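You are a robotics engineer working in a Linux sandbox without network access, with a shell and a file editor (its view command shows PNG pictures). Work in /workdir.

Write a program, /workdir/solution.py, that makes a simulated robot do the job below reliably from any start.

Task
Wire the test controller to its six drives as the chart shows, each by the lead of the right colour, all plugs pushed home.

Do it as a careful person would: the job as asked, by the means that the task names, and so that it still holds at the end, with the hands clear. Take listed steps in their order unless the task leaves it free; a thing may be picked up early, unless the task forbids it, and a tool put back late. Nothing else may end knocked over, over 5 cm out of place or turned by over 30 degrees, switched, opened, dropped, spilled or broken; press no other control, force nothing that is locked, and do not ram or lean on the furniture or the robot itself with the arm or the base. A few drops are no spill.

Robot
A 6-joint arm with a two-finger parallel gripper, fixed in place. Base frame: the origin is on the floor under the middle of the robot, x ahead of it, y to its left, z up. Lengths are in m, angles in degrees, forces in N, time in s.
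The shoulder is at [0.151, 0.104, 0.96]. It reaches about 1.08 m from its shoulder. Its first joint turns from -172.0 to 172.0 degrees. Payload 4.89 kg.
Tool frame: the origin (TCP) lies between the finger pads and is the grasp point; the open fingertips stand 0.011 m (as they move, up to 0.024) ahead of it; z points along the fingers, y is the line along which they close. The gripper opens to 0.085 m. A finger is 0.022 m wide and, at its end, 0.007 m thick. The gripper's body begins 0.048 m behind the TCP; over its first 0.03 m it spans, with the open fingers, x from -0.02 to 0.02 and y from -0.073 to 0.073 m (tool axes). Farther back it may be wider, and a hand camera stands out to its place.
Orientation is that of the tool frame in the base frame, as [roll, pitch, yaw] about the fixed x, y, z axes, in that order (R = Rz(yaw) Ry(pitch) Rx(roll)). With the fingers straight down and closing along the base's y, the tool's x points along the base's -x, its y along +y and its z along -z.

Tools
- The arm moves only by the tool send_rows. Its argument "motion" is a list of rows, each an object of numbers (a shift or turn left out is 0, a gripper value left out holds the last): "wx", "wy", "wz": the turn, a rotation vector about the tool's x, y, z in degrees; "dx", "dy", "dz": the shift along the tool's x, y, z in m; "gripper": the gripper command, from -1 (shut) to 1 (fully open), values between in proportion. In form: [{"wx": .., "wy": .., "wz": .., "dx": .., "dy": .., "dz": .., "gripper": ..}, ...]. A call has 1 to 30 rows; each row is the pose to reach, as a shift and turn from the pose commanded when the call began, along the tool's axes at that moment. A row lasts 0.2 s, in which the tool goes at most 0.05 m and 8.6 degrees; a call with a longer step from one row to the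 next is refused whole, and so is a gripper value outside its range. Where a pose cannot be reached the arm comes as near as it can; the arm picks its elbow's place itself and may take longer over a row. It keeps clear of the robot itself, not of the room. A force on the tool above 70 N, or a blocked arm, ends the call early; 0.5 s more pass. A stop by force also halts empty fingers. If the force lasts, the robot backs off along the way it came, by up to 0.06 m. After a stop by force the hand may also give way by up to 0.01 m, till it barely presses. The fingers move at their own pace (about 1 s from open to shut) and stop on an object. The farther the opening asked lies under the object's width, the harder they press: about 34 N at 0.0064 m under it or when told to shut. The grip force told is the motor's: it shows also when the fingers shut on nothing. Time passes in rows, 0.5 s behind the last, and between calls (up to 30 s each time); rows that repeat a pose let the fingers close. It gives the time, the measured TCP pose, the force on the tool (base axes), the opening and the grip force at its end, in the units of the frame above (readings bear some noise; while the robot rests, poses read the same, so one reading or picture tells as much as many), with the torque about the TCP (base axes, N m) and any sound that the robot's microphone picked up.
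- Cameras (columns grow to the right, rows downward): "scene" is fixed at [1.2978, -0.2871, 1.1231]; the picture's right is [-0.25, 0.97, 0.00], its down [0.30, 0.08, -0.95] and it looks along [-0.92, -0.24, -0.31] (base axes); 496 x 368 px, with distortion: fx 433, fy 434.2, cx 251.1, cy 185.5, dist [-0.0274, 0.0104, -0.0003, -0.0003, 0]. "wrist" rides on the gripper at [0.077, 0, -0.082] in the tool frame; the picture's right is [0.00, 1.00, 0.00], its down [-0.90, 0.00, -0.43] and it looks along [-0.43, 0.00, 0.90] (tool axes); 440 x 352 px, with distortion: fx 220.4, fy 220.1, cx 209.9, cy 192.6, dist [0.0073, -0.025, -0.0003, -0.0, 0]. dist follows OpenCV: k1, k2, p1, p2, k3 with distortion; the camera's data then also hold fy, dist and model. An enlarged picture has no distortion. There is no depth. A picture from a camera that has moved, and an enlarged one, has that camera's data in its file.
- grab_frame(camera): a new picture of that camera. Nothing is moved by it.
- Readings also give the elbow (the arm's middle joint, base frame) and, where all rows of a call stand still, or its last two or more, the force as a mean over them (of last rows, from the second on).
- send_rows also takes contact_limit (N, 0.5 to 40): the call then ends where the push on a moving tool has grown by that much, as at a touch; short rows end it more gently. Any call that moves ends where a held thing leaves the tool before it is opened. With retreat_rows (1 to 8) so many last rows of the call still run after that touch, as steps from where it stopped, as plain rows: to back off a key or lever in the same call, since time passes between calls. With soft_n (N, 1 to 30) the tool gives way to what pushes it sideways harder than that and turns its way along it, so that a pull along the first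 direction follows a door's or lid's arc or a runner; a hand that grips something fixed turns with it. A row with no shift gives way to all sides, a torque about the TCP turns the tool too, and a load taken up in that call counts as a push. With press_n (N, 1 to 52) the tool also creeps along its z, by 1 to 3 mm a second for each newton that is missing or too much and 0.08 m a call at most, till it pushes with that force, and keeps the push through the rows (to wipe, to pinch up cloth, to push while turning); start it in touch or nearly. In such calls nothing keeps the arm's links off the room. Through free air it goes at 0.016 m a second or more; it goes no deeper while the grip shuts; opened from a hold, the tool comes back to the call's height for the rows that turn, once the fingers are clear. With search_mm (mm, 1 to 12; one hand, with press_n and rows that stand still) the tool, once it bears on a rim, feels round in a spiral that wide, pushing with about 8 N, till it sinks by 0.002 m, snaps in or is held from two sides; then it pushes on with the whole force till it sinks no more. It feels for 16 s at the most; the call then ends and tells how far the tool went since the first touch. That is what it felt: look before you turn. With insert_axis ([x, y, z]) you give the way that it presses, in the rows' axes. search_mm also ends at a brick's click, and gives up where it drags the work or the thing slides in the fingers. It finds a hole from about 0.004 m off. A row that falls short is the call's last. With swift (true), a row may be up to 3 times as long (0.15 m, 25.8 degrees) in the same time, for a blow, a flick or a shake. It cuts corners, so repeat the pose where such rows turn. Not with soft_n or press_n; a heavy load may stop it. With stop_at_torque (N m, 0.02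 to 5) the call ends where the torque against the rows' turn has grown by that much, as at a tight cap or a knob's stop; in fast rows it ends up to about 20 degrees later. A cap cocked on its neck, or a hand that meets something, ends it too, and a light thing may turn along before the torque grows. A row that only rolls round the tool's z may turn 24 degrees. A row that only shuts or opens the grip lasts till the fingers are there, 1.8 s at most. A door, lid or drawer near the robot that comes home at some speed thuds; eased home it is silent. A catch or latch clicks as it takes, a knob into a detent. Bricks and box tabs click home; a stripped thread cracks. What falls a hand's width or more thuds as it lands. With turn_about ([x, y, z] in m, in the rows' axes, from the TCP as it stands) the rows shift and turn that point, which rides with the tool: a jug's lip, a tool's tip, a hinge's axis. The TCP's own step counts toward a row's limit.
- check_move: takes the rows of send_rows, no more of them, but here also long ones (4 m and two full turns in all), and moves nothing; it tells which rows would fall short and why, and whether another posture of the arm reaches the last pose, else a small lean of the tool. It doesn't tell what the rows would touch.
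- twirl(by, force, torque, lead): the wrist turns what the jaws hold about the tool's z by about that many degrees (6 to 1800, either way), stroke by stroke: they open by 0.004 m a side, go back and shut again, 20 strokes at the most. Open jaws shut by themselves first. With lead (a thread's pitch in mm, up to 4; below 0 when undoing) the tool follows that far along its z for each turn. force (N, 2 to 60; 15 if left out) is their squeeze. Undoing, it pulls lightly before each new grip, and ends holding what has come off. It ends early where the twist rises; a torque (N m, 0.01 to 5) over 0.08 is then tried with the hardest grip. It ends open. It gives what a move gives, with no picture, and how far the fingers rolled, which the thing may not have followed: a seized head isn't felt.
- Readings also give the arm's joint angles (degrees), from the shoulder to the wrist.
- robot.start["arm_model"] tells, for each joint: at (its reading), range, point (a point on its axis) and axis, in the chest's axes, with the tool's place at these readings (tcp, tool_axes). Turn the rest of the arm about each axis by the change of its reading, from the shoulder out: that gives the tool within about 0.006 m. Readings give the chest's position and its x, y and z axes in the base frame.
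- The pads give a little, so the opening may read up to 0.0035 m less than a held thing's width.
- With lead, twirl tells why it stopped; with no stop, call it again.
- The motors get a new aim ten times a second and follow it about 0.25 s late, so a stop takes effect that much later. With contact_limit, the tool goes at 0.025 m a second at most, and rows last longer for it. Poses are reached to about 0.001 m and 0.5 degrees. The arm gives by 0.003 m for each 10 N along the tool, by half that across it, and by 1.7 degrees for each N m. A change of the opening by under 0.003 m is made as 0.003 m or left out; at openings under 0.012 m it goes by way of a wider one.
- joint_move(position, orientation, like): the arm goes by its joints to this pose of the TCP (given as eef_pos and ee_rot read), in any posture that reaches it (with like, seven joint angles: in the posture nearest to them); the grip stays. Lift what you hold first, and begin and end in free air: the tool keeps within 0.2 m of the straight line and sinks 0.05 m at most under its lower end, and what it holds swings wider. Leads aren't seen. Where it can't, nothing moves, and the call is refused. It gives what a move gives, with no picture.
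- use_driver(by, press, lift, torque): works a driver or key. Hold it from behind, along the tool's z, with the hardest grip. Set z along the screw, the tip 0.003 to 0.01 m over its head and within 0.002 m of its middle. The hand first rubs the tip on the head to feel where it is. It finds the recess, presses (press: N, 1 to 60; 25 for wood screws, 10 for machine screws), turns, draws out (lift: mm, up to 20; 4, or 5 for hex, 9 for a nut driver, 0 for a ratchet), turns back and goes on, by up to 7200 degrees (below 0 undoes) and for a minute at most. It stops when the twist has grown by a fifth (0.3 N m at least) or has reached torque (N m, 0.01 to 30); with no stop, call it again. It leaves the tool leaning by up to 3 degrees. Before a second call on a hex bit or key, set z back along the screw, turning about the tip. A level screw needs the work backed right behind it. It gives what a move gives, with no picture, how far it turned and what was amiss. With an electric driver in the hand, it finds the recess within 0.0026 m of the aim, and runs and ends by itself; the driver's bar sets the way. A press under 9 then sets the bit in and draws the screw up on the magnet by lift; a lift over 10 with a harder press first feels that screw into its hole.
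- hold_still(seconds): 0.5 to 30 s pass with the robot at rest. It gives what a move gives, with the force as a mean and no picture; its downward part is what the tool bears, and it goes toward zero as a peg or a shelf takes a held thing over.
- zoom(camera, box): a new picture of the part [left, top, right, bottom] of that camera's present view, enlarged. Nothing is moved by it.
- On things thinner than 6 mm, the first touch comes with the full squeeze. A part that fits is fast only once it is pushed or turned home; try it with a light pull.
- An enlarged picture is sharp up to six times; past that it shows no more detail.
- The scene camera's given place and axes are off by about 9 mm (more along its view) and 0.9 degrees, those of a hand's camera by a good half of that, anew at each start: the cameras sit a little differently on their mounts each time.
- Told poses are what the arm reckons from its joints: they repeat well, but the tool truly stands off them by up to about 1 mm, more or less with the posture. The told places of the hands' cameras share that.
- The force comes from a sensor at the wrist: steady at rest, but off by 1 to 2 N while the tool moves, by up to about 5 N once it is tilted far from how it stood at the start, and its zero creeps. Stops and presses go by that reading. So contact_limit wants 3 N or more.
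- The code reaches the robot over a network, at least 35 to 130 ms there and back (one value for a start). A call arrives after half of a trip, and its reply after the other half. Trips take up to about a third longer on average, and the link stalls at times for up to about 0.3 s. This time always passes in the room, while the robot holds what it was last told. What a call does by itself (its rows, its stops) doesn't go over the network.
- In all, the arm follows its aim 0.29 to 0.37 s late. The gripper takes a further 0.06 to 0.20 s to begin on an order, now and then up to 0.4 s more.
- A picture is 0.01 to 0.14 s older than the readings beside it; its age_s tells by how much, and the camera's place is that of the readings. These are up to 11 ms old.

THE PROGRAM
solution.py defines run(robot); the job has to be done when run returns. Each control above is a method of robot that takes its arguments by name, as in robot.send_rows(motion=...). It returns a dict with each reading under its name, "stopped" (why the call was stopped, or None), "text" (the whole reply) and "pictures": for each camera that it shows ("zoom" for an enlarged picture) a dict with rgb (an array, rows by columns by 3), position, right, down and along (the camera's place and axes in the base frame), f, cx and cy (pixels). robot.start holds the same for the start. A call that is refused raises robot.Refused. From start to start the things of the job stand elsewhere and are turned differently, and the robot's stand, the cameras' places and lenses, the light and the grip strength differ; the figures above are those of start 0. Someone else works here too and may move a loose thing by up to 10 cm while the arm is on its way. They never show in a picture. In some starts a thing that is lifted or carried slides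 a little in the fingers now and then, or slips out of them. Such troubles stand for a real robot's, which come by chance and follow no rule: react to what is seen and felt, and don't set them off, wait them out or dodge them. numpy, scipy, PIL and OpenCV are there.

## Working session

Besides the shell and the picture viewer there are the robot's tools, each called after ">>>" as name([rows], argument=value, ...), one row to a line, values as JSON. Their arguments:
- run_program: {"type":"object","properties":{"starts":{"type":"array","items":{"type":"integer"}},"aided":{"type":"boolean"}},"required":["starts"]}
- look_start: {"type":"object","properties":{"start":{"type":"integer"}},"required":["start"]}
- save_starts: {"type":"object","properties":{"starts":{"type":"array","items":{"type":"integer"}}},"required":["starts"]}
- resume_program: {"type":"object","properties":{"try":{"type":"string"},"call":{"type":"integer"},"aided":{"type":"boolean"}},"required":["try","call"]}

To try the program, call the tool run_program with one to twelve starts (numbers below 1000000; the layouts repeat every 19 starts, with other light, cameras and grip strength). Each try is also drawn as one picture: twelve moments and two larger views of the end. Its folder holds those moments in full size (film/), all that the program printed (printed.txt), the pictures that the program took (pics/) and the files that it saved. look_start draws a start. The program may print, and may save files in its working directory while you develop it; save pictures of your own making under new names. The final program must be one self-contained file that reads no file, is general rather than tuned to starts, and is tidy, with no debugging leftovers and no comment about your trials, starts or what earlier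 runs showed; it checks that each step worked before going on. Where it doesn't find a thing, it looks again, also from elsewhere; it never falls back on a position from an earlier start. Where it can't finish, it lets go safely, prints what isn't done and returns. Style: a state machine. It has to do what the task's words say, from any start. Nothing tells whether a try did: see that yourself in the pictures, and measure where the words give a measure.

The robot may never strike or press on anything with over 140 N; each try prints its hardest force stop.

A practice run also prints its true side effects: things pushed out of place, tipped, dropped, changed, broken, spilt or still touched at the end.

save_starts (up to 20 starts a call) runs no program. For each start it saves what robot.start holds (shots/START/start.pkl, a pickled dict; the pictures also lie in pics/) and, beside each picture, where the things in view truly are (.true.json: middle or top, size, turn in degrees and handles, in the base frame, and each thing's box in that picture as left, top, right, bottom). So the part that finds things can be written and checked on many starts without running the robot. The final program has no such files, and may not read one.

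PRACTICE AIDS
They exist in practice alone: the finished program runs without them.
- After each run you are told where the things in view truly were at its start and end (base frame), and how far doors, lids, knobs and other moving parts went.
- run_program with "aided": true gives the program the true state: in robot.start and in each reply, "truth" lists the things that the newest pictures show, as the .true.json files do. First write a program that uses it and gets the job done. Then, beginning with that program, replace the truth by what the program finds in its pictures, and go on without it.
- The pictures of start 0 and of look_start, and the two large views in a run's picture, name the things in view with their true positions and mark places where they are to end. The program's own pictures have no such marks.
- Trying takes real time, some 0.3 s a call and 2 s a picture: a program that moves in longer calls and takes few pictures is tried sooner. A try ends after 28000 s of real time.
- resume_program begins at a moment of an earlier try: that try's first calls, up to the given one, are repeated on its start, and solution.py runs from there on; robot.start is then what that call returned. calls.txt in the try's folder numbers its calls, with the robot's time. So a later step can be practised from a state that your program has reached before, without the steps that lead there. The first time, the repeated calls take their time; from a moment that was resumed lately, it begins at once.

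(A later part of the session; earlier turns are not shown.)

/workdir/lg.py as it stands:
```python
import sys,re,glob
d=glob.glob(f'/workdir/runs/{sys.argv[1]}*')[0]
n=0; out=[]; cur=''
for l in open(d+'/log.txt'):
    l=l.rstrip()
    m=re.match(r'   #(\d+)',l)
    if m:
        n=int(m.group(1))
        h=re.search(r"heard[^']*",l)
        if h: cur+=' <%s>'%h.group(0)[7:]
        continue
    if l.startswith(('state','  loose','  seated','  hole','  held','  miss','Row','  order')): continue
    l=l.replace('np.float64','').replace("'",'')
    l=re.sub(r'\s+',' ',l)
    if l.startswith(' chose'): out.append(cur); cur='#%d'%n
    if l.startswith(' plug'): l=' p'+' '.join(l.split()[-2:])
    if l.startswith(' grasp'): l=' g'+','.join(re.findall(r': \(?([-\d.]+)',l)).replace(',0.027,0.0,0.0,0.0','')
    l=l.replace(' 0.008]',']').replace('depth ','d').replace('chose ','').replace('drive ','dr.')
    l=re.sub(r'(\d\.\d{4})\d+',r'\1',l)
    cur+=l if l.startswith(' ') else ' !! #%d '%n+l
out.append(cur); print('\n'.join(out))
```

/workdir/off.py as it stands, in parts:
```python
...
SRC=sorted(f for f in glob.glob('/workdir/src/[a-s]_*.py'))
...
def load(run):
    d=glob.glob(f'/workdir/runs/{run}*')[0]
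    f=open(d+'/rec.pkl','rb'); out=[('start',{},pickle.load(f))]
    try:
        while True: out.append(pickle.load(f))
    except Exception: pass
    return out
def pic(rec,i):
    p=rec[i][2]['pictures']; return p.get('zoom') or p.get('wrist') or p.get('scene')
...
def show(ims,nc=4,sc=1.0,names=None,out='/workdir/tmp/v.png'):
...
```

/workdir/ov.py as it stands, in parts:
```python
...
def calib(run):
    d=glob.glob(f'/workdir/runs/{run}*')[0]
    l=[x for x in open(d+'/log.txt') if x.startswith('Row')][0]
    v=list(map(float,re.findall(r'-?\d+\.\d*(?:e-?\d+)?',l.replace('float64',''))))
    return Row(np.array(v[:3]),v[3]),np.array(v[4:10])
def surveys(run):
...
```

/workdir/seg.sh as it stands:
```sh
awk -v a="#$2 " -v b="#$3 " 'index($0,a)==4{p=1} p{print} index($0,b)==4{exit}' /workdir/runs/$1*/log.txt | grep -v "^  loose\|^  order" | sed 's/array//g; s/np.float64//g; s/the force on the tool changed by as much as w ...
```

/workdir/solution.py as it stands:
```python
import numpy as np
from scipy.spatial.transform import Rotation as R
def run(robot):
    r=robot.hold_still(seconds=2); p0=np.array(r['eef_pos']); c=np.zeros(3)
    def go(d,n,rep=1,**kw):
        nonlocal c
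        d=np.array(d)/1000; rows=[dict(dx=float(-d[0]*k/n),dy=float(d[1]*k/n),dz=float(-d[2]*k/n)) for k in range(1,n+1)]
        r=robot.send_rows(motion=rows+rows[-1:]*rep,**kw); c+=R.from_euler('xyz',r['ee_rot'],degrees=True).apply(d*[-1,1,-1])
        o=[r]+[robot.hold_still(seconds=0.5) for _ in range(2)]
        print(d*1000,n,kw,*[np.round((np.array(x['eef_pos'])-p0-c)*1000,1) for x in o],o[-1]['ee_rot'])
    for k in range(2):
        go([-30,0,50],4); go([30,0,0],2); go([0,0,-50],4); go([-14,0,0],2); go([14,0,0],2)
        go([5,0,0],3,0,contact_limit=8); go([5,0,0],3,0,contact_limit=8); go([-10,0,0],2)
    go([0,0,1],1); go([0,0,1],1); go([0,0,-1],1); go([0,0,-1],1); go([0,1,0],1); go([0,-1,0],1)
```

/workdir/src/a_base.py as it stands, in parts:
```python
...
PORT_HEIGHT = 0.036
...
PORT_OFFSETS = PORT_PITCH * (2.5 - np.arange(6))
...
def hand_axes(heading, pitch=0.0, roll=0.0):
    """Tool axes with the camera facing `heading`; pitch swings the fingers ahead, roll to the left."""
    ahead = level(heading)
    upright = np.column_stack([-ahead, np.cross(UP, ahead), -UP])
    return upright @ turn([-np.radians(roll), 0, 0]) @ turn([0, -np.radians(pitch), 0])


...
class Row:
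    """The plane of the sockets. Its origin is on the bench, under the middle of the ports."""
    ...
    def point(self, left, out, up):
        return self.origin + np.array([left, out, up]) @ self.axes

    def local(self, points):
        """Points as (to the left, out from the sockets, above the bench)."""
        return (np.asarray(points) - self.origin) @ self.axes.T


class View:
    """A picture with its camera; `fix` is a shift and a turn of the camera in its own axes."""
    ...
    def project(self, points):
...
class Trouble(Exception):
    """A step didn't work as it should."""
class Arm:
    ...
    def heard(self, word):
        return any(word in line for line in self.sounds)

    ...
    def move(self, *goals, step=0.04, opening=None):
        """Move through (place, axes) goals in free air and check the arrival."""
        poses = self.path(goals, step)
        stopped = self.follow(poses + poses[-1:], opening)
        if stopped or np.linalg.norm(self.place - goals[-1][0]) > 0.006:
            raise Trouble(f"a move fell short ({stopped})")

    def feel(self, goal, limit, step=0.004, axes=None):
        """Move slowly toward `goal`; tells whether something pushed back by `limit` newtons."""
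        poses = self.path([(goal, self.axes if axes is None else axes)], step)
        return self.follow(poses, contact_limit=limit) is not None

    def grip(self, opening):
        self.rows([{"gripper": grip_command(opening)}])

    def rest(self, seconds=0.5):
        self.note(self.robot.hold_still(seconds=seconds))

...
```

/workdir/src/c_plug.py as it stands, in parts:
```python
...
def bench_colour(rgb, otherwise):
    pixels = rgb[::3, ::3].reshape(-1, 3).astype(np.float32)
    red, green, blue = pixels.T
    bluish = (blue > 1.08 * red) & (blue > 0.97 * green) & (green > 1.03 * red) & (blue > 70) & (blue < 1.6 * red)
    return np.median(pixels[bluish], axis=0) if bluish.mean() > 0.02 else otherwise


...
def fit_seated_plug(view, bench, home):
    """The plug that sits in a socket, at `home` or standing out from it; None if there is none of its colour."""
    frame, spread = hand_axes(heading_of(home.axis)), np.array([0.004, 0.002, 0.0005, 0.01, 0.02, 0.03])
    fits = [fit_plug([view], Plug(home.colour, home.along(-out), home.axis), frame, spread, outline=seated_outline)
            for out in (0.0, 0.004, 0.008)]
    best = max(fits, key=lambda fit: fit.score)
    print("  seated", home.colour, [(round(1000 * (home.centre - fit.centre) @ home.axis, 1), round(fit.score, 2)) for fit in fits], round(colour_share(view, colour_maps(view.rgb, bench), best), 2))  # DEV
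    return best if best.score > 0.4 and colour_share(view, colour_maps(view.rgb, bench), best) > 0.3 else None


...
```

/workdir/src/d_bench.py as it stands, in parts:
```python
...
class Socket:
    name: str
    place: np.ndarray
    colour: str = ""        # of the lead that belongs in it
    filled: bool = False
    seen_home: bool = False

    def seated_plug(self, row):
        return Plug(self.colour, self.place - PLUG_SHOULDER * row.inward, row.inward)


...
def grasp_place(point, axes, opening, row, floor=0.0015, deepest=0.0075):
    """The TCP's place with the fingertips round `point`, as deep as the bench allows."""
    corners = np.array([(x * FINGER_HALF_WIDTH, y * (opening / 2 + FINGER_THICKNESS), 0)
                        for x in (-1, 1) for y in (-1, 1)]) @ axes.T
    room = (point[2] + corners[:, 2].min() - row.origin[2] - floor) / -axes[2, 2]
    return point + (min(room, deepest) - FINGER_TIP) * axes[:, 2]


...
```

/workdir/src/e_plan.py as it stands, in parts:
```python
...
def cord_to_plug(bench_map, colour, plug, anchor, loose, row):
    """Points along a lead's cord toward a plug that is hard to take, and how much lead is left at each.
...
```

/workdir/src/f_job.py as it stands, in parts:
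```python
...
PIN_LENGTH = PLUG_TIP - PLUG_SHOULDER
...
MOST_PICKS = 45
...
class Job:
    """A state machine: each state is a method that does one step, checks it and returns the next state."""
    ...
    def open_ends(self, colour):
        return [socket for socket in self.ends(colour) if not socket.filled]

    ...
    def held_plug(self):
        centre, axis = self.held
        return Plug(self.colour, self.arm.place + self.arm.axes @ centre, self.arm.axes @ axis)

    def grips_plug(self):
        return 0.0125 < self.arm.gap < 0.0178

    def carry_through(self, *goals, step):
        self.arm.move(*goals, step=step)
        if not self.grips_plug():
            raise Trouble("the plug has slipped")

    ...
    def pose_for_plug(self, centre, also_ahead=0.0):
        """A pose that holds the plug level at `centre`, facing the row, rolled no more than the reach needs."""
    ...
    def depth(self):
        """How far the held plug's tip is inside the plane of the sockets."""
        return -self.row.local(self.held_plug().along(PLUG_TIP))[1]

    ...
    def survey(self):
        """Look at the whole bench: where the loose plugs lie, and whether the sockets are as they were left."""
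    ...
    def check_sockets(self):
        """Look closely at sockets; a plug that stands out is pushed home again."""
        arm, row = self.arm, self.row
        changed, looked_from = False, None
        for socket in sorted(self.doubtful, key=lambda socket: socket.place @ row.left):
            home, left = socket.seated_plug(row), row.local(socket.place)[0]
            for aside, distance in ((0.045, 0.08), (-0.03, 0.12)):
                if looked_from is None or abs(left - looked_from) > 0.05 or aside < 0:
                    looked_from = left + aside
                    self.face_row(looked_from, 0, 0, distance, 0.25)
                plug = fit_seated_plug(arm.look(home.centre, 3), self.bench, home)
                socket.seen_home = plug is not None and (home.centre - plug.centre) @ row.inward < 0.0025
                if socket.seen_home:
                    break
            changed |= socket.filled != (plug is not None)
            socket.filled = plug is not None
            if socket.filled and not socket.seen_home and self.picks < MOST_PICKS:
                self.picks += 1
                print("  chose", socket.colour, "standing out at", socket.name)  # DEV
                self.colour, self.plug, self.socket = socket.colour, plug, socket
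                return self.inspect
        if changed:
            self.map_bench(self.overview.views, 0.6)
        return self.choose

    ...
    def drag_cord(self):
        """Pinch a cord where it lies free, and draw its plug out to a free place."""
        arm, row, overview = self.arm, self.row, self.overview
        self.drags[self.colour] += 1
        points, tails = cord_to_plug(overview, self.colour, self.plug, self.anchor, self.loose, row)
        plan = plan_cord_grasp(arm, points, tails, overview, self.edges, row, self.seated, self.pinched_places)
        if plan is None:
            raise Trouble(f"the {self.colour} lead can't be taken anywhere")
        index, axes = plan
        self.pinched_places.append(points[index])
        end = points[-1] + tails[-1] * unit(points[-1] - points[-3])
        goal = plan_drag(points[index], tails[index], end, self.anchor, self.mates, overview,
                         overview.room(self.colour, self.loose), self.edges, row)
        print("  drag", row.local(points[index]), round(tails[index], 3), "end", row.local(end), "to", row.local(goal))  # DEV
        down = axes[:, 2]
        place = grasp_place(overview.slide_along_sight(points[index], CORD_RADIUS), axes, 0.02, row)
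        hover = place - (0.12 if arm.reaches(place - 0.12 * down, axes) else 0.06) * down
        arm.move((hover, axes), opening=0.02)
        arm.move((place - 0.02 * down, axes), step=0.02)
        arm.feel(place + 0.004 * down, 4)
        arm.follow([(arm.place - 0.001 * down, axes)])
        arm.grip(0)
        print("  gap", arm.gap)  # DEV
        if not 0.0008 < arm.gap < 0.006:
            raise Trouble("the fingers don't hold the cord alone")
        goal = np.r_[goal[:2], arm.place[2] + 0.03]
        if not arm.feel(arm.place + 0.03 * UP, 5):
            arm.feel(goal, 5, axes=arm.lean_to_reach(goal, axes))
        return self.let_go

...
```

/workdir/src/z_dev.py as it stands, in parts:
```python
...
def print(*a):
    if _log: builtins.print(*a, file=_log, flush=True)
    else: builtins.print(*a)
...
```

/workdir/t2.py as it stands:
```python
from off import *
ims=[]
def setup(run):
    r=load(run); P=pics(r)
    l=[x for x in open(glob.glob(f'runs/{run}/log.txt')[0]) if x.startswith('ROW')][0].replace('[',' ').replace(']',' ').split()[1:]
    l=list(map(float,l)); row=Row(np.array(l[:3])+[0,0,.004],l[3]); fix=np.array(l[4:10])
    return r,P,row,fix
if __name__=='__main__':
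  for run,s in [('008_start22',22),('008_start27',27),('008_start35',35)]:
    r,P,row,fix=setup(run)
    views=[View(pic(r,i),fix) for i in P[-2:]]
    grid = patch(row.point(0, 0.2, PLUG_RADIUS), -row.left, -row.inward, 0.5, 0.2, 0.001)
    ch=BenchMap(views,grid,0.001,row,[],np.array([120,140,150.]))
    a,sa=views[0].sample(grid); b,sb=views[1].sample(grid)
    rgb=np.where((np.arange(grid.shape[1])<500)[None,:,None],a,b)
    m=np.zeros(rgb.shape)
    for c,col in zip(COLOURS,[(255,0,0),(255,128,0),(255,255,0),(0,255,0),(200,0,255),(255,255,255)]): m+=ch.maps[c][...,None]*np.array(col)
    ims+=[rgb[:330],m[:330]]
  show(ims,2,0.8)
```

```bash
        """Lift the lead clear of the others, and lay it down so that its other plug lands on a free spot."""
        arm, row = self.arm, self.row
        above = self.socket.place - (PLUG_TIP + STANDOFF + 0.015) * row.inward + (CARRY_HEIGHT - PORT_HEIGHT) * UP
        start = self.landing + 0.03 * unit((self.landing - above) * [1, 1, 0]) + HANG_BACK * row.inward
        lifted = row.point(row.local(self.held_plug().centre)[0], 0.12, HANG_HEIGHT + 0.06)
        lift = self.raised(0.1), self.pose_for_plug(lifted)
        if not self.snagged:
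            self.carry_through(*lift, step=0.025)
        elif arm.follow(arm.path(lift, 0.02), contact_limit=7):
            raise Trouble("the lead is caught")
        self.carry_through(self.pose_for_plug(np.r_[start[:2], lifted[2]]), step=0.03)
        arc = [np.r_[(start + np.sin(angle) * (above - start))[:2], above[2] + np.cos(angle) * (HANG_HEIGHT - CARRY_HEIGHT)]
               for angle in np.radians(np.arange(0, 91, 15))]
        self.carry_through(*map(self.pose_for_plug, arc), step=0.025)
        return self.lower

    def carry(self):
        """Bring a lead's second plug over its socket, never farther from the first than it lay."""
        row = self.row
        away = (self.held_plug().along(PLUG_REAR) - self.anchor) * [1, 1, 0]
        place, axes = self.raised(CARRY_HEIGHT)
        place = place - unit(away) * np.clip(np.linalg.norm(away) - 0.27, 0, 0.04)
        above = self.socket.place - (PLUG_TIP + STANDOFF + 0.04) * row.inward + (CARRY_HEIGHT - PORT_HEIGHT) * UP
        self.carry_through((place, axes), self.pose_for_plug(above), step=0.025)
        return self.lower

    def lower(self):
        ready = self.socket.place - (PLUG_TIP + STANDOFF) * self.row.inward
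        above = ready + (CARRY_HEIGHT - PORT_HEIGHT) * UP
        self.carry_through(self.pose_for_plug(above), self.pose_for_plug(ready, 0.035), step=0.015)
        return self.line_up

    # States that plug in

    def line_up(self):
        """Measure the plug in the fingers and the socket in one picture, and bring the two in line."""
        row, socket = self.row, self.socket
        for _ in range(4):
            hole = find_socket(self.measure_held(), socket.place, row, 0.004)
            print("  hole", None if hole is None else row.axes @ (hole - socket.place))  # DEV
            self.hole = socket.place + (0 if hole is None else (hole - socket.place) @ row.left) * row.left
            if hand_clearance(*self.pose_for_plug(self.hole - PLUG_SHOULDER * row.inward), self.arm.gap, row, []) < 0.002:
                raise Trouble("the plug sits badly in the fingers")
            plug = self.held_plug()
            miss = np.linalg.norm(self.hole - STANDOFF * row.inward - plug.along(PLUG_TIP))
            if miss < 0.003 and plug.axis @ row.inward > np.cos(np.radians(4)):
                return self.enter
            self.carry_through(self.pose_for_plug(self.hole - (PLUG_TIP + STANDOFF) * row.inward, 0.035), step=0.01)
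        raise Trouble("the plug can't be lined up")

    def enter(self):
        """Slide the pin into the socket; if it meets the rim, feel round for the hole."""
        arm, row = self.arm, self.row
        place, axes = self.pose_for_plug(self.hole + self.aim_offset - (PLUG_TIP + 0.004) * row.inward, 0.02)
        self.carry_through((place, axes), step=0.007)
        print("  miss", row.axes @ (self.hole - self.held_plug().along(PLUG_TIP)))  # DEV
        arm.sounds.clear()
        arm.feel(place + (PIN_LENGTH + 0.014) * row.inward, 12, step=0.002, axes=axes)
        print("  depth", round(self.depth(), 4))  # DEV
        if self.depth() < 0.004 and self.grips_plug():
            arm.rows([{}] * 3, press_n=20, search_mm=4, insert_axis=list(map(float, row.inward @ arm.axes)))
            print("  searched, depth", round(self.depth(), 4))  # DEV
        return self.push_home

    def push_home(self):
        arm, row = self.arm, self.row
        for limit in (18, 28):
            if not self.grips_plug():
                raise Trouble("the plug has slipped")
            if arm.heard("snap") and self.depth() > PIN_LENGTH - 0.002:
                break
            arm.feel(arm.place + 0.014 * row.inward, limit, step=0.002)
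            print("  depth", round(self.depth(), 4))  # DEV
        if not arm.heard("snap"):
            return self.back_out
        off_line = (self.held_plug().centre - self.hole) @ np.array([row.left, UP]).T
        self.aim_offset += 0.3 * (np.clip(off_line, -0.0015, 0.0015) @ np.array([row.left, UP]) - self.aim_offset)
        self.socket.filled = True
        return self.let_go

    def back_out(self):
        """Pull lightly at a plug that made no sound: it is either fast after all, or is lined up anew."""
        arm, row = self.arm, self.row
        self.pushes += 1
        clear = arm.place - (self.depth() + STANDOFF) * row.inward
        if arm.feel(clear, 4, step=0.002) and self.grips_plug() and self.depth() > PIN_LENGTH - 0.003:
            arm.feel(arm.place + 0.008 * row.inward, 15, step=0.002)
            print("  fast without a sound")  # DEV
            self.socket.filled = True
            return self.let_go
        self.carry_through((clear, arm.axes), step=0.005)
        if self.pushes >= 3:
            raise Trouble("the plug doesn't go home")
        print("  backed out")  # DEV
        return self.line_up

    # States that let go

    def let_go(self):
        arm = self.arm
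        arm.grip(max(0.026, arm.gap + 0.006) if arm.grip_force > 5 else arm.gap)
        self.held, self.putting_down = None, False
        rise = self.row.origin[2] + 0.13 - arm.place[2]
        if rise > 0.005:
            place = arm.place - min(rise, 0.07) * arm.axes[:, 2]
            arm.move((place, arm.lean_to_reach(place, arm.axes)), step=0.025)
        return self.survey

    def recover(self):
        """Get back to an empty hand over the bench; a plug that is still held is laid down first."""
        arm, row = self.arm, self.row
        if not self.sockets:
            return self.find_controller if self.starts < 3 else self.finish
        if self.held is None or not self.grips_plug():
            if self.held is None and self.plug is not None:
                self.failures.append((self.plug.centre, 0.0 if self.grasp is None else self.grasp.entry))
                self.plug = None
            return self.let_go
        if self.putting_down:
            self.held = None
            arm.feel(np.r_[arm.place[:2], row.origin[2] + FINGER_TIP], 4)
            return self.let_go
        self.putting_down = True
        if self.depth() > -0.03 and abs(row.local(self.held_plug().centre)[2] - PORT_HEIGHT) < 0.015:
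            self.carry_through((arm.place - (self.depth() + 0.035) * row.inward, arm.axes), step=0.008)
        return self.set_aside

    def finish(self):
        """Leave the hand open and clear of the work, and tell what isn't done."""
        arm = self.arm
        try:
            arm.grip(max(0.026, arm.gap))
            if self.row is not None and self.row.local(arm.place)[2] < 0.25:
                place = np.r_[arm.place[:2], self.row.origin[2] + 0.25]
                arm.move((place, arm.lean_to_reach(place, arm.axes)))
        except (Trouble, self.robot.Refused) as trouble:
            print(f"finish: {trouble}")
        if not self.sockets:
            print("Not done: the controller, its drives or the chart couldn't be made out.")
        for socket in self.sockets:
            if not socket.filled:
                print(f"Not done: the {socket.colour} lead isn't plugged into {socket.name}.")
            elif not socket.seen_home:
                print(f"Not sure: the {socket.colour} plug in {socket.name} wasn't seen to be home.")
        print("filled", sum(s.filled for s in self.sockets), "home", sum(s.seen_home for s in self.sockets), "picks", self.picks, "troubles", self.troubles, "t", arm.reply["t"])  # DEV


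def run(robot):
    job = Job(robot)
    job.run(job.find_controller)
E
python3 - <<'E'
def sub(f,a,b,cnt=1):
    s=open(f).read(); assert s.count(a)>=1,(f,a); open(f,'w').write(s.replace(a,b,cnt))
sub('/workdir/src/a_base.py','from dataclasses','from collections import Counter\nfrom dataclasses')
sub('/workdir/src/a_base.py','''        self.gap = float(reply["finger_gap"])
''','''        self.gap = float(reply["finger_gap"])
        self.grip_force = float(reply["grip_force"])
''')
sub('/workdir/src/c_plug.py','''def fit_held_plug(''','''def fit_lying_plug(view, plug):
    return fit_plug([view], plug, hand_axes(heading_of(plug.axis)), np.array([0.004, 0.004, 0.003, 0.01, 0.1, 0.15]))


def fit_held_plug(''')
sub('/workdir/src/f_job.py','''        found = min(alike, key=lambda other: np.linalg.norm(other.centre - plug.centre), default=None)
        if found is None or abs(wrap(heading_of(found.axis) - heading_of(plug.axis))) > 150 > 0:
            found = found and max((found, plug), key=lambda way: fit_lying_plug(self.top_view, way).score)
        if found is None:
            raise Trouble("the plug is no longer there")
        self.plug = fit_lying_plug(self.top_view, found)
        others = [other for other in nearby if np.linalg.norm(other.centre - found.centre) > 0.01]
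''','''        if not alike:
            raise Trouble("the plug is no longer there")
        found = min(alike, key=lambda other: np.linalg.norm(other.centre - plug.centre))
        self.plug = fit_lying_plug(self.top_view, found)
        others = [other for other in nearby if other is not found]
''')
sub('/workdir/src/c_plug.py','''    return fit_plug([view], plug, hand_axes(heading_of(plug.axis)), np.array([0.004, 0.004, 0.003, 0.01, 0.1, 0.15]))
''','''    """Refine a plug that was spotted; if it fits badly, it is also tried the other way round."""
    frame, spread = hand_axes(heading_of(plug.axis)), np.array([0.004, 0.004, 0.003, 0.01, 0.1, 0.15])
    best = fit_plug([view], plug, frame, spread)
    if best.score < 0.65:
        for shift in (0.0, 0.004, 0.008):
            turned = fit_plug([view], Plug(plug.colour, plug.along(shift), -plug.axis), frame, spread)
            best = turned if turned.score > best.score + 0.12 else best
    return best
''')
E
grep -n "grip_force" runs/011_start7/calls.txt | head -2; python3 - <<'E'
import sys; sys.path.insert(0,'/workdir')
from off import *
r=load('011_start7')
for i in range(13,50):
    if 'finger_gap' in r[i][2]: print(i,r[i][2]['finger_gap'],r[i][2]['grip_force'],end=' | ')
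E
```

```text
14 0.0272 0.0 | 16 0.0272 0.1 | 18 0.0272 0.0 | 19 0.0272 0.2 | 20 0.016 35.7 | 22 0.0156 35.3 | 23 0.0156 35.8 | 24 0.0264 0.1 | 25 0.0264 0.1 | 26 0.0264 0.1 | 29 0.0264 0.1 | 31 0.026 0.1 | 33 0.026 0.1 | 34 0.0264 0.1 | 35 0.016 35.3 | 37 0.016 35.4 | 38 0.016 35.4 | 39 0.016 35.3 | 40 0.016 36.2 | 42 0.016 35.8 | 43 0.0156 35.5 | 44 0.0156 35.9 | 45 0.0264 0.1 | 46 0.0264 0.0 | 47 0.0264 0.0 | bash: git: command not found
```

```bash
cd /workdir && mkdir -p bak && python3 - <<'E'
def sub(f,a,b,cnt=1):
    s=open(f).read(); assert s.count(a)>=1,(f,a); open(f,'w').write(s.replace(a,b,cnt))
j='/workdir/src/f_job.py'
sub('/workdir/src/a_base.py','''        self.grip_force = float(reply["grip_force"])
''','')
sub(j,"arm.grip(max(0.026, arm.gap + 0.006) if arm.grip_force > 5 else arm.gap)","arm.grip(max(0.026, arm.gap + 0.005))")
sub('/workdir/src/d_bench.py','''    seen_home: bool = False
''','''    seen_home: bool = False
    pushed_again: int = 0
''')
sub(j,'''not socket.seen_home and self.picks < MOST_PICKS:
                self.picks += 1
''','''not socket.seen_home and socket.pushed_again < 3:
                socket.pushed_again += 1
''')
sub(j,'''        points, tails = cord_to_plug(overview, self.colour, self.plug, self.anchor, self.loose, row)
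''','''        points, tails = cord_to_plug(overview, self.colour, self.plug, self.anchor, self.loose, row)
        mates, self.plug = self.mates, None
''')
sub(j,"self.anchor, self.mates, overview,","self.anchor, mates, overview,")
sub(j,'''            if not self.grips_plug():
                raise Trouble("the plug has slipped")
            if arm.heard("snap") and self.depth() > PIN_LENGTH - 0.002:
                break
            arm.feel(arm.place + 0.014 * row.inward, limit, step=0.002)
            print("  depth", round(self.depth(), 4))  # DEV
        if not arm.heard("snap"):
            return self.back_out
''','''            if not self.grips_plug():
                raise Trouble("the plug has slipped")
            arm.feel(arm.place + 0.014 * row.inward, limit, step=0.002)
            print("  depth", round(self.depth(), 4))  # DEV
            if arm.heard("snap"):
                break
        else:
            return self.back_out
''')
sub(j,'''        if self.depth() > -0.03 and abs(row.local(self.held_plug().centre)[2] - PORT_HEIGHT) < 0.015:
''','''        left, _, height = row.local(self.held_plug().centre)
        if height > 0.15:
            self.carry_through(self.pose_for_plug(row.point(left - np.copysign(0.2, left), 0.12, 0.08)), step=0.02)
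        elif self.depth() > -0.03 and abs(height - PORT_HEIGHT) < 0.015:
''')
E
python3 - <<'E'
import json
for t in json.load(open('/workdir/shots/3/pics/000_scene.true.json'))['things']:
    if 'plug' not in t['name']: print({k:v for k,v in t.items() if k not in('box',)})
E
cat > build.sh <<'E'
cd /workdir; cat src/[a-s]_*.py src/z_dev.py > solution.py; python3 -m py_compile solution.py && wc -l solution.py
E
cat > final.sh <<'E'
cd /workdir; cat src/[a-s]_*.py | grep -v '# DEV$' > solution.py; python3 -m py_compile solution.py && wc -l solution.py; awk 'length>120{print FILENAME": "FNR": "length}' solution.py
E
cat > mkres.py <<'E'
"""mkres.py RUN 'python code run before'  -> solution.py that resumes RUN at a survey"""
from ov import *
import base64
run=sys.argv[1]; r=load(run); row,fix=calib(run)
st=dict(r[0][2]); st['pictures']={'wrist':dict(st['pictures']['wrist'],rgb=None)}; shape=r[0][2]['pictures']['wrist']['rgb'].shape
v=pic(r,surveys(run)[0][0])['rgb']; bench=bench_colour(v,None)
blob=base64.b64encode(pickle.dumps((st,shape,row.origin.tolist(),row.heading,fix.tolist(),bench.tolist()),2)).decode()
extra=sys.argv[2] if len(sys.argv)>2 else 'job.run(job.survey)'
src=''.join(open(f).read() for f in SRC)
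src+=f'''
def run(robot):
    import pickle, base64
    st,shape,o,h,fix,bench=pickle.loads(base64.b64decode({blob!r}))
    st['pictures']['wrist']['rgb']=np.zeros(shape,np.uint8)
    now=robot.start; robot.start=st
    job=Job(robot); arm=job.arm
    arm.rest(); arm.fix=np.array(fix); row=job.row=Row(np.array(o),h); job.bench=np.array(bench)
    print(job.row, arm.fix, 0.0)
    for name,off,colour,left in zip("ABCDEF",PORT_OFFSETS,("red","orange","green","purple","yellow","white"),(0.37,-0.2,0.285,-0.285,0.2,-0.37)):
        job.sockets+=[Socket("port "+name,row.point(off,0,PORT_HEIGHT),colour),Socket("the drive for port "+name,row.point(left,0,PORT_HEIGHT),colour)]
'''+''.join('    '+l+'\n' for l in extra.split('\n'))
open('solution.py','w').write(src+open('src/z_dev.py').read())
E
python3 -m pyflakes src/f_job.py 2>&1 | head -3; bash final.sh; python3 -m pyflakes solution.py | head
```

```text
{'name': 'red lead', 'centre': [0.625, -0.354, 0.744], 'corners': [[0.629, -0.283, 0.737], [0.581, -0.43, 0.748], [0.621, -0.443, 0.748], [0.664, -0.292, 0.741]], 'top_z': 0.748}
{'name': 'green lead', 'centre': [0.193, -0.455, 0.743], 'corners': [[0.177, -0.385, 0.742], [0.146, -0.407, 0.742], [0.213, -0.544, 0.748], [0.255, -0.516, 0.748]], 'top_z': 0.748}
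{'name': 'yellow lead', 'centre': [0.445, -0.43, 0.743], 'corners': [[0.444, -0.364, 0.742], [0.404, -0.374, 0.742], [0.452, -0.517, 0.748], [0.499, -0.504, 0.748]], 'top_z': 0.748}
{'name': 'orange lead', 'centre': [0.108, -0.462, 0.748], 'corners': [[0.113, -0.392, 0.743], [0.078, -0.403, 0.75], [0.106, -0.54, 0.748], [0.136, -0.545, 0.748]], 'top_z': 0.754}
{'name': 'purple lead', 'centre': [0.7, -0.352, 0.744], 'corners': [[0.698, -0.284, 0.746], [0.659, -0.296, 0.745], [0.702, -0.442, 0.748], [0.751, -0.424, 0.748]], 'top_z': 0.748}
{'name': 'white lead', 'centre': [0.358, -0.401, 0.743], 'corners': [[0.37, -0.332, 0.742], [0.33, -0.341, 0.742], [0.352, -0.493, 0.748], [0.39, -0.478, 0.748]], 'top_z': 0.748}
python3.13: No module named pyflakes
1750 solution.py
solution.py: 1546: 122
solution.py: 1589: 121
solution.py: 1617: 124
solution.py: 1646: 122
python3.13: No module named pyflakes
```

```bash
cd /workdir && cat > t11.py <<'E'
from t2 import *
r,P,row,fix=setup('008_start35')
ims=[]
for k in (2,3):
    v=View(pic(r,P[k]),fix); im=cv2.resize(v.rgb,None,fx=1.7,fy=1.7,interpolation=cv2.INTER_CUBIC)
    for u in (0.2,0.285,0.37,-0.2,-0.285,-0.37):
        for h in (0.07,0.1,0.13,0.155):
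            p=v.project(row.point(u,0,h))*1.7; cv2.circle(im,(int(p[0]),int(p[1])),2,(255,0,0),-1)
    ims.append(im[::-1,::-1])
show(ims,2,1)
E
python3 t11.py
```

```text
(no output)
```

View /workdir/tmp/v.png

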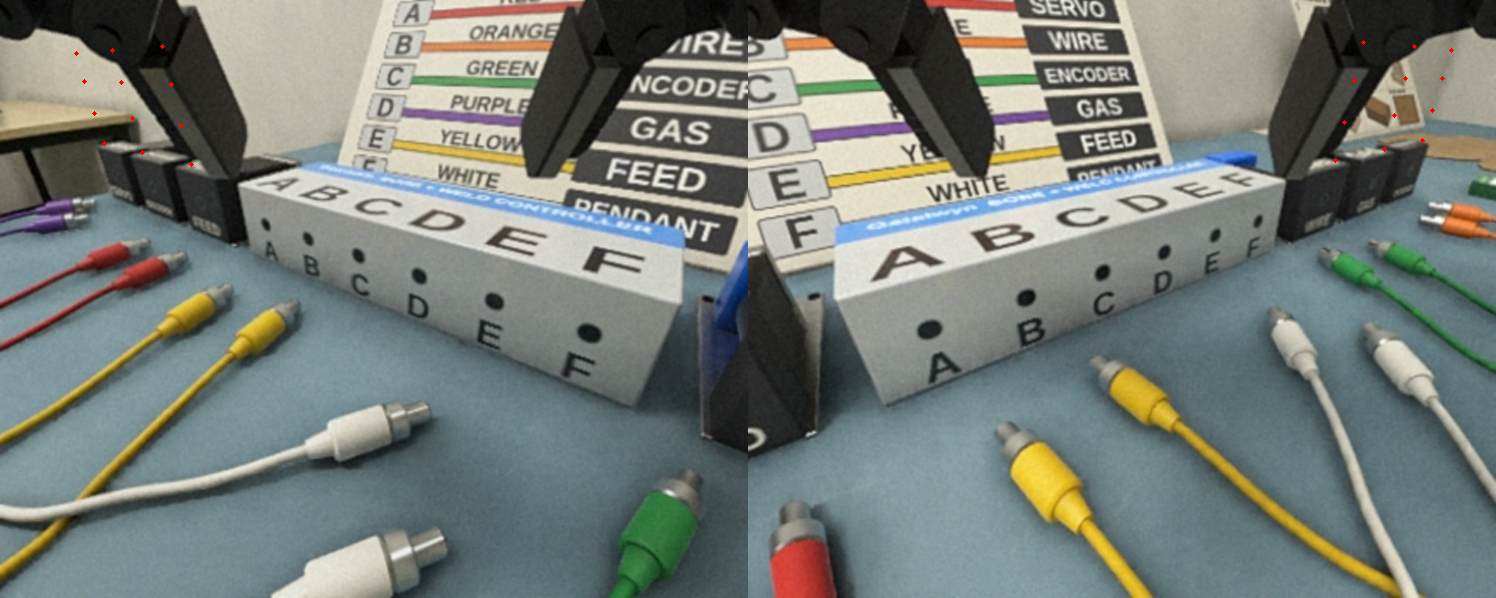

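```bash
cd /workdir && bash seg.sh 011_start7 283 290 120; python3 mkres.py 011_start7 && python3 -m py_compile solution.py
```

```text
   #283 t=474.7 send n=13 {'contact_limit': 8} p=[0.4945, 0.5974, 0.7927] r=[179.9, -0.6, 179.9] F=[0.6, 0.4, 0.2] gap=0
  depth 0.007512789037289701
   #284 t=477.0 send n=8 {'contact_limit': 18} p=[0.4995, 0.5974, 0.7927] r=[179.8, -0.7, 180.0] F=[-1.7, -0.4, 0.1] gap
  depth 0.012481586090665919
state let_go
   #285 t=478.4 send n=1  p=[0.4995, 0.5975, 0.7928] r=[179.8, -0.7, 180.0] F=[-0.22, -0.12, 0.34] gap=0.026  
   #286 t=479.9 send n=4  p=[0.5008, 0.5974, 0.8622] r=[179.8, -0.7, 180.0] F=[0.1, 0.1, 0.3] gap=0.026  
state survey
   #287 t=482.6 send n=10  p=[0.3871, 0.531, 1.1634] r=[179.8, -11.8, 179.9] F=[0.5, 0.2, 0.6] gap=0.026  
   #288 zoom
   #289 zoom
state choose
  chose red [0.082 0.163 0.008] -> A [0.35  0.21  0.008]
state inspect
   #290 t=486.0 send n=9  p=[0.4227, 0.5726, 0.8603] r=[-179.7, 0.1, 150.3] F=[0.5, 0.0, 1.0] gap=0.026  
```

>>> resume_program(try="011_start7", call=286)

```text
start 7: the program ran to its end; ended at 583 s after 82 calls; force stops 0; side effects: none; picture: runs/013_start7/film.png
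truly, at the start (base frame, m): red lead middle [0.229, 0.652, 0.742]; red plug middle [0.343, 0.647, 0.748], turned -105.0 degrees; red plug middle [0.33, 0.599, 0.748], turned -103.0 degrees; green lead middle [0.292, 0.336, 0.743]; green plug middle [0.399, 0.374, 0.748], turned -83.0 degrees; green plug middle [0.405, 0.323, 0.748], turned -83.0 degrees; yellow lead middle [0.34, 0.557, 0.743]; yellow plug middle [0.45, 0.586, 0.748], turned -89.0 degrees; yellow plug middle [0.451, 0.534, 0.748], turned -89.0 degrees; orange lead middle [0.267, 0.193, 0.743]; orange plug middle [0.364, 0.253, 0.748], turned -71.0 degrees; orange plug middle [0.38, 0.204, 0.748], turned -71.0 degrees; purple lead middle [0.343, 0.879, 0.743]; purple plug middle [0.455, 0.899, 0.748], turned -93.0 degrees; purple plug middle [0.452, 0.847, 0.748], turned -93.0 degrees; white lead middle [0.314, 0.476, 0.743]
truly, at the end (base frame, m): red lead middle [0.42, 0.77, 0.759]; red plug middle [0.505, 0.9, 0.776], turned -90.0 degrees; red plug middle [0.505, 0.643, 0.776], turned -90.0 degrees; green lead middle [0.423, 0.683, 0.759]; green plug middle [0.505, 0.815, 0.776], turned -90.0 degrees; green plug middle [0.505, 0.553, 0.776], turned -90.0 degrees; yellow lead middle [0.429, 0.598, 0.762]; yellow plug middle [0.505, 0.463, 0.776], turned -90.0 degrees; yellow plug middle [0.505, 0.73, 0.777], turned 91.0 degrees; orange lead middle [0.428, 0.466, 0.771]; orange plug middle [0.505, 0.33, 0.776], turned -90.0 degrees; orange plug middle [0.505, 0.597, 0.776], turned 90.0 degrees; purple lead middle [0.427, 0.366, 0.761]; purple plug middle [0.505, 0.507, 0.777], turned -88.0 degrees; purple plug middle [0.505, 0.245, 0.776], turned -90.0 degrees; white lead middle [0.426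, 0.299, 0.758]
real 152 s; filled 12 home 12 picks 2 troubles 0 t 582.7
```

```bash
cd /workdir; python3 lg.py 013_start7 | cut -c1-300; grep "seated" runs/013_start7/log.txt | sed 's/np.float64//g' | cut -c1-120 | tail -14
```

```text
#19 red [0.068 0.175] -> A [0.28 0.21] p0.88 0.9 g2.16,0.022,-0.028,-0.008,0.0 p0.91 0.96 touch -0.0043 d0.0074 <snap> d0.0118
#43 red [0.358 0.139] -> dr.A p0.9 1.0 g0.1 p0.91 0.95 d0.008 <snap> d0.012 !! #82 filled 12 home 12 picks 2 troubles 0 t 582.7
  seated yellow [((-0.4), 0.96), ((2.3), 0.71), ((9.2), 0.47)] 1.0
  seated green [((-0.4), 0.96), ((2.4), 0.57), ((8.0), 0.37)] 1.0
  seated white [((-0.8), 0.94), ((4.1), 0.5), ((8.7), 0.41)] 1.0
  seated purple [((-0.7), 0.97), ((4.1), 0.49), ((9.3), 0.41)] 1.0
  seated orange [((-1.0), 0.9), ((3.6), 0.49), ((8.5), 0.41)] 1.0
  seated white [((-0.8), 0.94), ((4.5), 0.54), ((8.9), 0.4)] 1.0
  seated yellow [((-0.5), 0.94), ((3.6), 0.54), ((8.9), 0.41)] 1.0
  seated purple [((-0.4), 0.92), ((4.3), 0.47), ((8.1), 0.46)] 1.0
  seated green [((-0.5), 0.95), ((3.6), 0.51), ((7.7), 0.45)] 1.0
  seated orange [((-0.5), 0.95), ((3.2), 0.61), ((8.9), 0.41)] 1.0
  seated red [((-0.6), 0.97), ((3.4), 0.56), ((8.8), 0.41)] 1.0
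  seated yellow [((-0.2), 0.95), ((3.7), 0.63), ((9.1), 0.47)] 1.0
  seated green [((-0.3), 0.96), ((3.6), 0.5), ((8.7), 0.45)] 1.0
  seated red [((-0.4), 0.94), ((-0.4), 0.91), ((5.5), 0.54)] 1.0
```

```bash
cd /workdir && python3 - <<'E'
def sub(f,a,b,cnt=1):
    s=open(f).read(); assert s.count(a)>=1,(f,a); open(f,'w').write(s.replace(a,b,cnt))
sub('/workdir/src/c_plug.py',"for out in (0.0, 0.004, 0.008)]","for out in (0.0, 0.0025, 0.005, 0.0075, 0.01)]")
sub('/workdir/src/c_plug.py',"[(round(1000 * (home.centre - fit.centre) @ home.axis, 1), round(fit.score, 2)) for fit in fits]","round(1000 * (home.centre - best.centre) @ home.axis, 1), round(best.score, 2)")
E
cat > tmp/x.py <<'E'
for s in job.sockets: s.filled = s.colour != 'red'
job.survey()
for p in job.loose: job.failures += [(p.centre, 0.0)] * 2
orig = job.map_bench; hide = [2]
def mb(views, least):
    ok = orig(views, least)
    if len(job.open_ends('red')) == 1 and hide[0]:
        hide[0] -= 1; job.loose = []; return False
    return ok
job.map_bench = mb
job.run(job.choose)
for s, d in ((job.sockets[3], 0.0075), (job.sockets[10], 0.0065)):
    p = s.seated_plug(row); ax = hand_axes(row.heading); pl = grasp_place(p.centre, ax, 0.027, row)
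    arm.move((pl + 0.1 * UP, ax), (pl, ax), opening=0.027, step=0.02); arm.grip(0)
    arm.move((pl - d * row.inward, ax), step=0.001); arm.grip(0.027); arm.move((arm.place + 0.1 * UP, ax), step=0.02)
job.run(job.survey)
E
python3 mkres.py 011_start7 "$(cat tmp/x.py)" && python3 -m py_compile solution.py
```

```text
(no output)
```

>>> resume_program(try="011_start7", call=286)

```text
start 7: the program ran to its end; ended at 763 s after 193 calls; force stops 0; side effects: none; picture: runs/014_start7/film.png
truly, at the start (base frame, m): red lead middle [0.229, 0.652, 0.742]; red plug middle [0.343, 0.647, 0.748], turned -105.0 degrees; red plug middle [0.33, 0.599, 0.748], turned -103.0 degrees; green lead middle [0.292, 0.336, 0.743]; green plug middle [0.399, 0.374, 0.748], turned -83.0 degrees; green plug middle [0.405, 0.323, 0.748], turned -83.0 degrees; yellow lead middle [0.34, 0.557, 0.743]; yellow plug middle [0.45, 0.586, 0.748], turned -89.0 degrees; yellow plug middle [0.451, 0.534, 0.748], turned -89.0 degrees; orange lead middle [0.267, 0.193, 0.743]; orange plug middle [0.364, 0.253, 0.748], turned -71.0 degrees; orange plug middle [0.38, 0.204, 0.748], turned -71.0 degrees; purple lead middle [0.343, 0.879, 0.743]; purple plug middle [0.455, 0.899, 0.748], turned -93.0 degrees; purple plug middle [0.452, 0.847, 0.748], turned -93.0 degrees; white lead middle [0.314, 0.476, 0.743]
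truly, at the end (base frame, m): red lead middle [0.436, 0.771, 0.764]; red plug middle [0.505, 0.643, 0.776], turned -90.0 degrees; red plug middle [0.505, 0.9, 0.776], turned -91.0 degrees; green lead middle [0.422, 0.682, 0.761]; green plug middle [0.505, 0.815, 0.776], turned -90.0 degrees; green plug middle [0.505, 0.553, 0.776], turned -90.0 degrees; yellow lead middle [0.429, 0.598, 0.763]; yellow plug middle [0.505, 0.463, 0.776], turned -90.0 degrees; yellow plug middle [0.505, 0.73, 0.776], turned 91.0 degrees; orange lead middle [0.427, 0.467, 0.77]; orange plug middle [0.504, 0.331, 0.775], turned -93.0 degrees; orange plug middle [0.505, 0.597, 0.776], turned 90.0 degrees; purple lead middle [0.427, 0.366, 0.76]; purple plug middle [0.505, 0.507, 0.777], turned -88.0 degrees; purple plug middle [0.505, 0.245, 0.776], turned -90.0 degrees; white lead middle [0.425, 0.299, 0.758]
real 348 s; filled 12 home 12 picks 7 troubles 3 t 762.8
```

```bash
cd /workdir; python3 lg.py 014_start7 | cut -c1-400; python3 ov.py 014_start7
```

```text
#4 red [0.083 0.163] -> drag drag [0.1131 0.2194 0.008 ] 0.064 end [0.0856 0.1617 0.008 ] to [0.21 0.23] gap 0.0036
#16 red [0.193 0.164] -> A [0.28 0.22] p0.84 0.97 g0.0 p0.92 0.98 d0.0077 <snap> d0.0118
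#45 red None -> drag drag [0.2093 0.2194 0.008 ] 0.066 end [0.2716 0.241 0.008 ] to [0.15 0.17] gap 0.0032
#57 red [0.199 0.183] -> dr.A p0.87 1.0 g0.0 p0.88 0.95 !! #68 line_up: the plug sits badly in the fingers aside [0.35 0.2] <thud>
#76 red [0.298 0.149] -> dr.A p0.8 0.99 g0.1 p0.5 0.19 !! #80 take_plug: the plug has moved
#85 red [0.384 0.071] -> dr.A p0.67 0.96 !! #87 inspect: there is no way to take the plug
#92 red [0.406 0.052] -> dr.A p0.85 0.98 g1.102,0.027,-0.016,0.0,0.0 p0.92 0.97 d0.0088 <snap> d0.0133 !! #133 filled 12 home 12 picks 7 troubles 3 t 686.4
#154 orange standing out at the dr.for port B p0.89 0.98 g0.0 p0.77 0.81 d0.0085 d0.0123 fast without a sound !! #193 filled 12 home 12 picks 7 troubles 3 t 762.8
```

View /workdir/tmp/v.png

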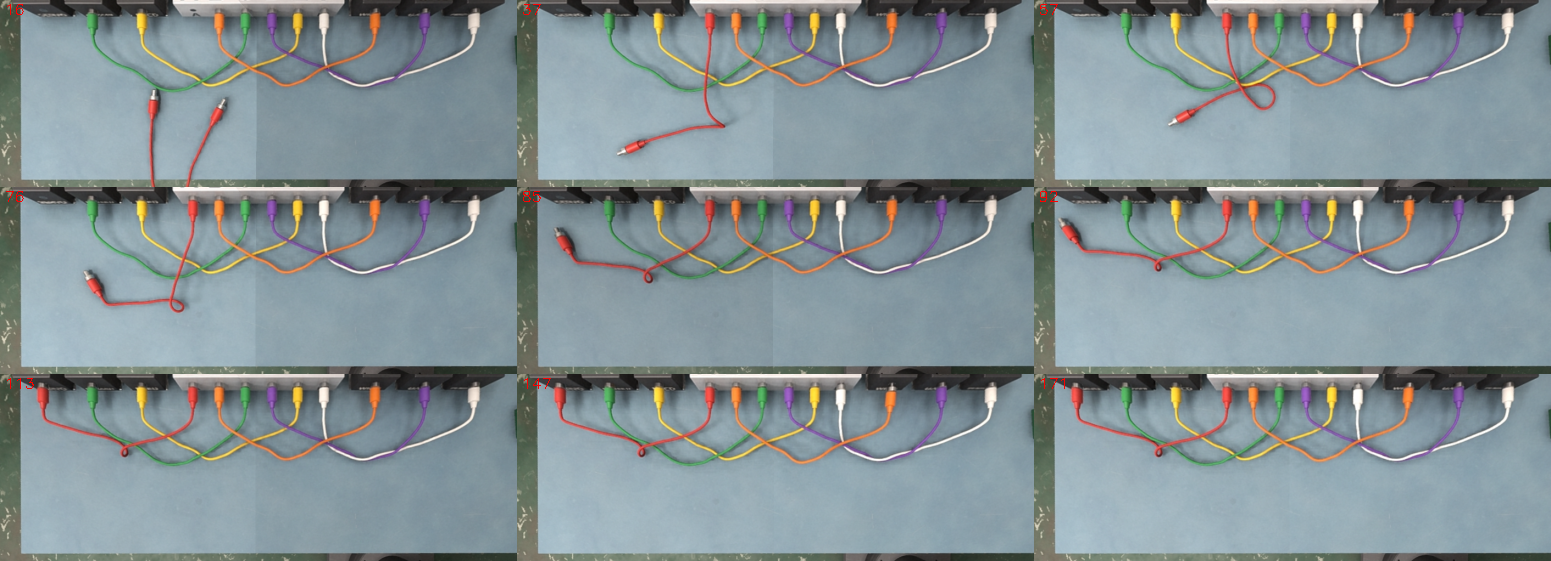

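```bash
cd /workdir && bash seg.sh 014_start7 63 75 200; bash seg.sh 014_start7 134 168 170 | grep -v "state\|held\|zoom"
```

```text
   #63 t=592.4 send n=6 {'contact_limit': 4} p=[0.3362, 0.7271, 0.7639] r=[-179.7, -0.1, -60.5] F=[-0.1, 0.1, 1.2] gap=0.0264  
   #64 t=593.9 send n=1  p=[0.3361, 0.7271, 0.7643] r=[-179.7, 0.0, -60.5] F=[-0.49, -0.05, 1.71] gap=0.016  
   #65 zoom
  held (([0.0005, 0.0009, 0.0168]), ([-1.,  0., -0.])) 0.98 was (([0.0005, 0.    , 0.0168]), ([-1.,  0., -0.])) seen [0.0021 0.0009 0.0155] [-1.      0.003   0.0029]
state carry
   #66 t=599.4 send n=23  p=[0.4323, 0.8938, 0.8489] r=[163.9, -0.2, -179.8] F=[0.5, -1.1, 0.1] gap=0.016  
state lower
   #67 t=601.8 send n=8  p=[0.4706, 0.8941, 0.7909] r=[156.1, 0.1, 179.7] F=[0.8, -1.0, 1.1] gap=0.016  
state line_up
   #68 zoom
  held (([0.0005, 0.0009, 0.0168]), ([-1.,  0., -0.])) 0.95 was (([0.0005, 0.0009, 0.0168]), ([-1.,  0., -0.])) seen [0.0017 0.0009 0.0159] [-1.      0.0066 -0.0042]
  hole [ 0.0003 -0.      0.001 ]
line_up: the plug sits badly in the fingers
state recover
   #69 t=603.5 send n=4  p=[0.4521, 0.8935, 0.7902] r=[156.1, 0.1, 179.7] F=[1.5, -0.5, 0.3] gap=0.016  
state set_aside
  aside [0.35  0.2   0.008]
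   #70 t=606.2 send n=10  p=[0.3197, 0.8784, 0.7772] r=[176.2, -0.1, 179.9] F=[0.6, -0.4, 0.3] gap=0.016  
   #71 t=608.0 send n=4 {'contact_limit': 4} p=[0.32, 0.8787, 0.7648] r=[176.2, -0.1, 179.9] F=[0.4, -0.1, 1.5] gap=0.016 row 4: LIMIT 
state let_go
   #72 t=609.3 send n=1  p=[0.3201, 0.8787, 0.7648] r=[176.2, -0.1, 179.9] F=[0.27, -0.25, 1.05] gap=0.0264  
   #73 t=610.9 send n=4  p=[0.3203, 0.8736, 0.8349] r=[176.2, -0.1, 179.9] F=[0.2, 0.1, 0.7] gap=0.0264  
state survey
   #74 t=614.4 send n=14  p=[0.3971, 0.5309, 1.1679] r=[179.6, -7.1, -180.0] F=[0.0, 0.6, 0.6] gap=0.0264  ['heard: thud']
   #75 zoom
   #134 t=693.2 send n=30  p=[0.5014, 0.3694, 0.8963] r=[177.0, 1.8, -179.7] F=[0.5, 0.6, 0.7] gap=0.0264  
   #135 t=695.5 send n=8  p=[0.4987, 0.3298, 0.7914] r=[-179.5, -0.1, 179.9] F=[0.0, 0.6, 0.9] gap=0.0264  
   #136 t=697.0 send n=1  p=[0.4986, 0.3301, 0.7914] r=[-179.6, -0.1, 179.9] F=[-0.15, 0.63, 0.93] gap=0.016  
   #137 t=699.6 send n=9  p=[0.4922, 0.3301, 0.7912] r=[-179.9, 0.2, 179.6] F=[2.4, -1.8, 0.9] gap=0.016  
   #138 t=700.9 send n=1  p=[0.4913, 0.3307, 0.7912] r=[-179.9, 0.2, 179.6] F=[0.89, -0.28, 0.33] gap=0.0272  
   #139 t=702.9 send n=6  p=[0.4913, 0.3306, 0.8911] r=[179.8, -0.1, -179.9] F=[0.0, 0.0, 0.2] gap=0.0272  
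   #140 t=705.8 send n=11  p=[0.4991, 0.4183, 0.7918] r=[179.9, -0.1, -179.9] F=[-0.1, 0.6, 0.9] gap=0.0272  
   #141 t=707.1 send n=1  p=[0.499, 0.4179, 0.7918] r=[179.9, -0.1, -180.0] F=[-0.17, -0.63, 0.7] gap=0.0152  
   #142 t=709.5 send n=8  p=[0.4958, 0.4178, 0.7919] r=[179.9, 0.4, 179.8] F=[9.3, -2.2, 0.5] gap=0.0152  
   #143 t=711.1 send n=1  p=[0.4958, 0.4178, 0.7919] r=[179.9, 0.4, 179.8] F=[0.1, -0.24, 0.35] gap=0.0272  
   #144 t=713.0 send n=6  p=[0.493, 0.4189, 0.8917] r=[-179.9, -0.1, -179.8] F=[0.0, 0.1, 0.5] gap=0.0272  
   #145 t=715.5 send n=9  p=[0.3964, 0.5318, 1.169] r=[-179.7, -7.1, 179.9] F=[0.1, 0.3, 0.2] gap=0.0272  
   #148 t=719.5 send n=12  p=[0.5153, 0.2065, 0.9066] r=[179.7, -0.2, -179.9] F=[0.1, 0.2, 0.2] gap=0.0272  
  seated white -0.7 0.93 1.0
  seated purple -0.7 0.96 1.0
   #151 t=721.6 send n=6  p=[0.5168, 0.3763, 0.9074] r=[-180.0, -0.3, 179.5] F=[0.6, 0.4, 0.5] gap=0.0272  
  seated orange 5.3 0.46 1.0
   #153 t=723.3 send n=4  p=[0.4768, 0.3003, 0.908] r=[-179.9, 0.3, 180.0] F=[0.7, 0.3, 0.0] gap=0.0272  
  seated orange 6.2 0.9 1.0
  chose orange standing out at the drive for port B
   #155 t=725.0 send n=4  p=[0.5698, 0.331, 0.889] r=[179.9, 0.1, 178.0] F=[-0.3, 0.1, 0.7] gap=0.0272  
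  plug [-0.1979  0.0259  0.0355] [ 0.9973 -0.063   0.0373] 0.89 0.98
  grasp {'cost': (0.0), 'opening': (0.027), 'entry': (0.0), 'hold': (0.0), 'back_out': (0.0)} [ 0.  0. -1.]
   #157 t=726.7 send n=4  p=[0.4928, 0.3326, 0.8411] r=[179.9, -0.1, 176.5] F=[-0.3, 0.2, 0.4] gap=0.0272  
  plug [-0.1977  0.0259  0.0342] [ 0.9963 -0.0682  0.0523] 0.77 0.81
   #159 t=728.3 send n=4  p=[0.4925, 0.3327, 0.8099] r=[179.9, -0.1, 176.5] F=[-0.3, -0.2, 0.9] gap=0.0272  
   #160 t=730.3 send n=6 {'contact_limit': 4} p=[0.4928, 0.3326, 0.789] r=[179.9, -0.1, 176.5] F=[0.0, 0.6, 0.3] gap=0.0272  
   #161 t=731.8 send n=1  p=[0.4924, 0.3325, 0.7879] r=[179.9, -0.1, 175.9] F=[-0.35, -0.08, 0.5] gap=0.016  
   #163 t=733.5 send n=7 {'contact_limit': 18} p=[0.495, 0.3324, 0.7882] r=[-179.8, -0.4, 175.9] F=[-1.3, 0.5, 0.3] gap=0.016 row 6: LIMIT 
  depth 0.0085
   #164 t=735.9 send n=7 {'contact_limit': 28} p=[0.4988, 0.3319, 0.7885] r=[-179.9, -0.6, 176.5] F=[-1.9, -2.8, 0.6] gap=0.0156 row 7: LIMIT 
  depth 0.0123
   #165 t=737.0 send n=15 {'contact_limit': 4} p=[0.4986, 0.332, 0.7883] r=[-179.7, -0.2, 176.1] F=[0.2, 0.2, 0.6] gap=0.0156 row 3: LIMIT 
   #166 t=738.7 send n=5 {'contact_limit': 15} p=[0.4987, 0.3321, 0.7884] r=[-179.7, -0.4, 176.0] F=[-1.2, -2.9, 0.3] gap=0.0156 row 5: LIMIT 
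  fast without a sound
   #167 t=739.8 send n=1  p=[0.4989, 0.3331, 0.7884] r=[-180.0, 0.3, 176.0] F=[-0.65, -0.6, 0.56] gap=0.026  
   #168 t=741.4 send n=4  p=[0.4989, 0.333, 0.8588] r=[-180.0, 0.3, 176.0] F=[-0.3, 0.1, 0.0] gap=0.026  
```

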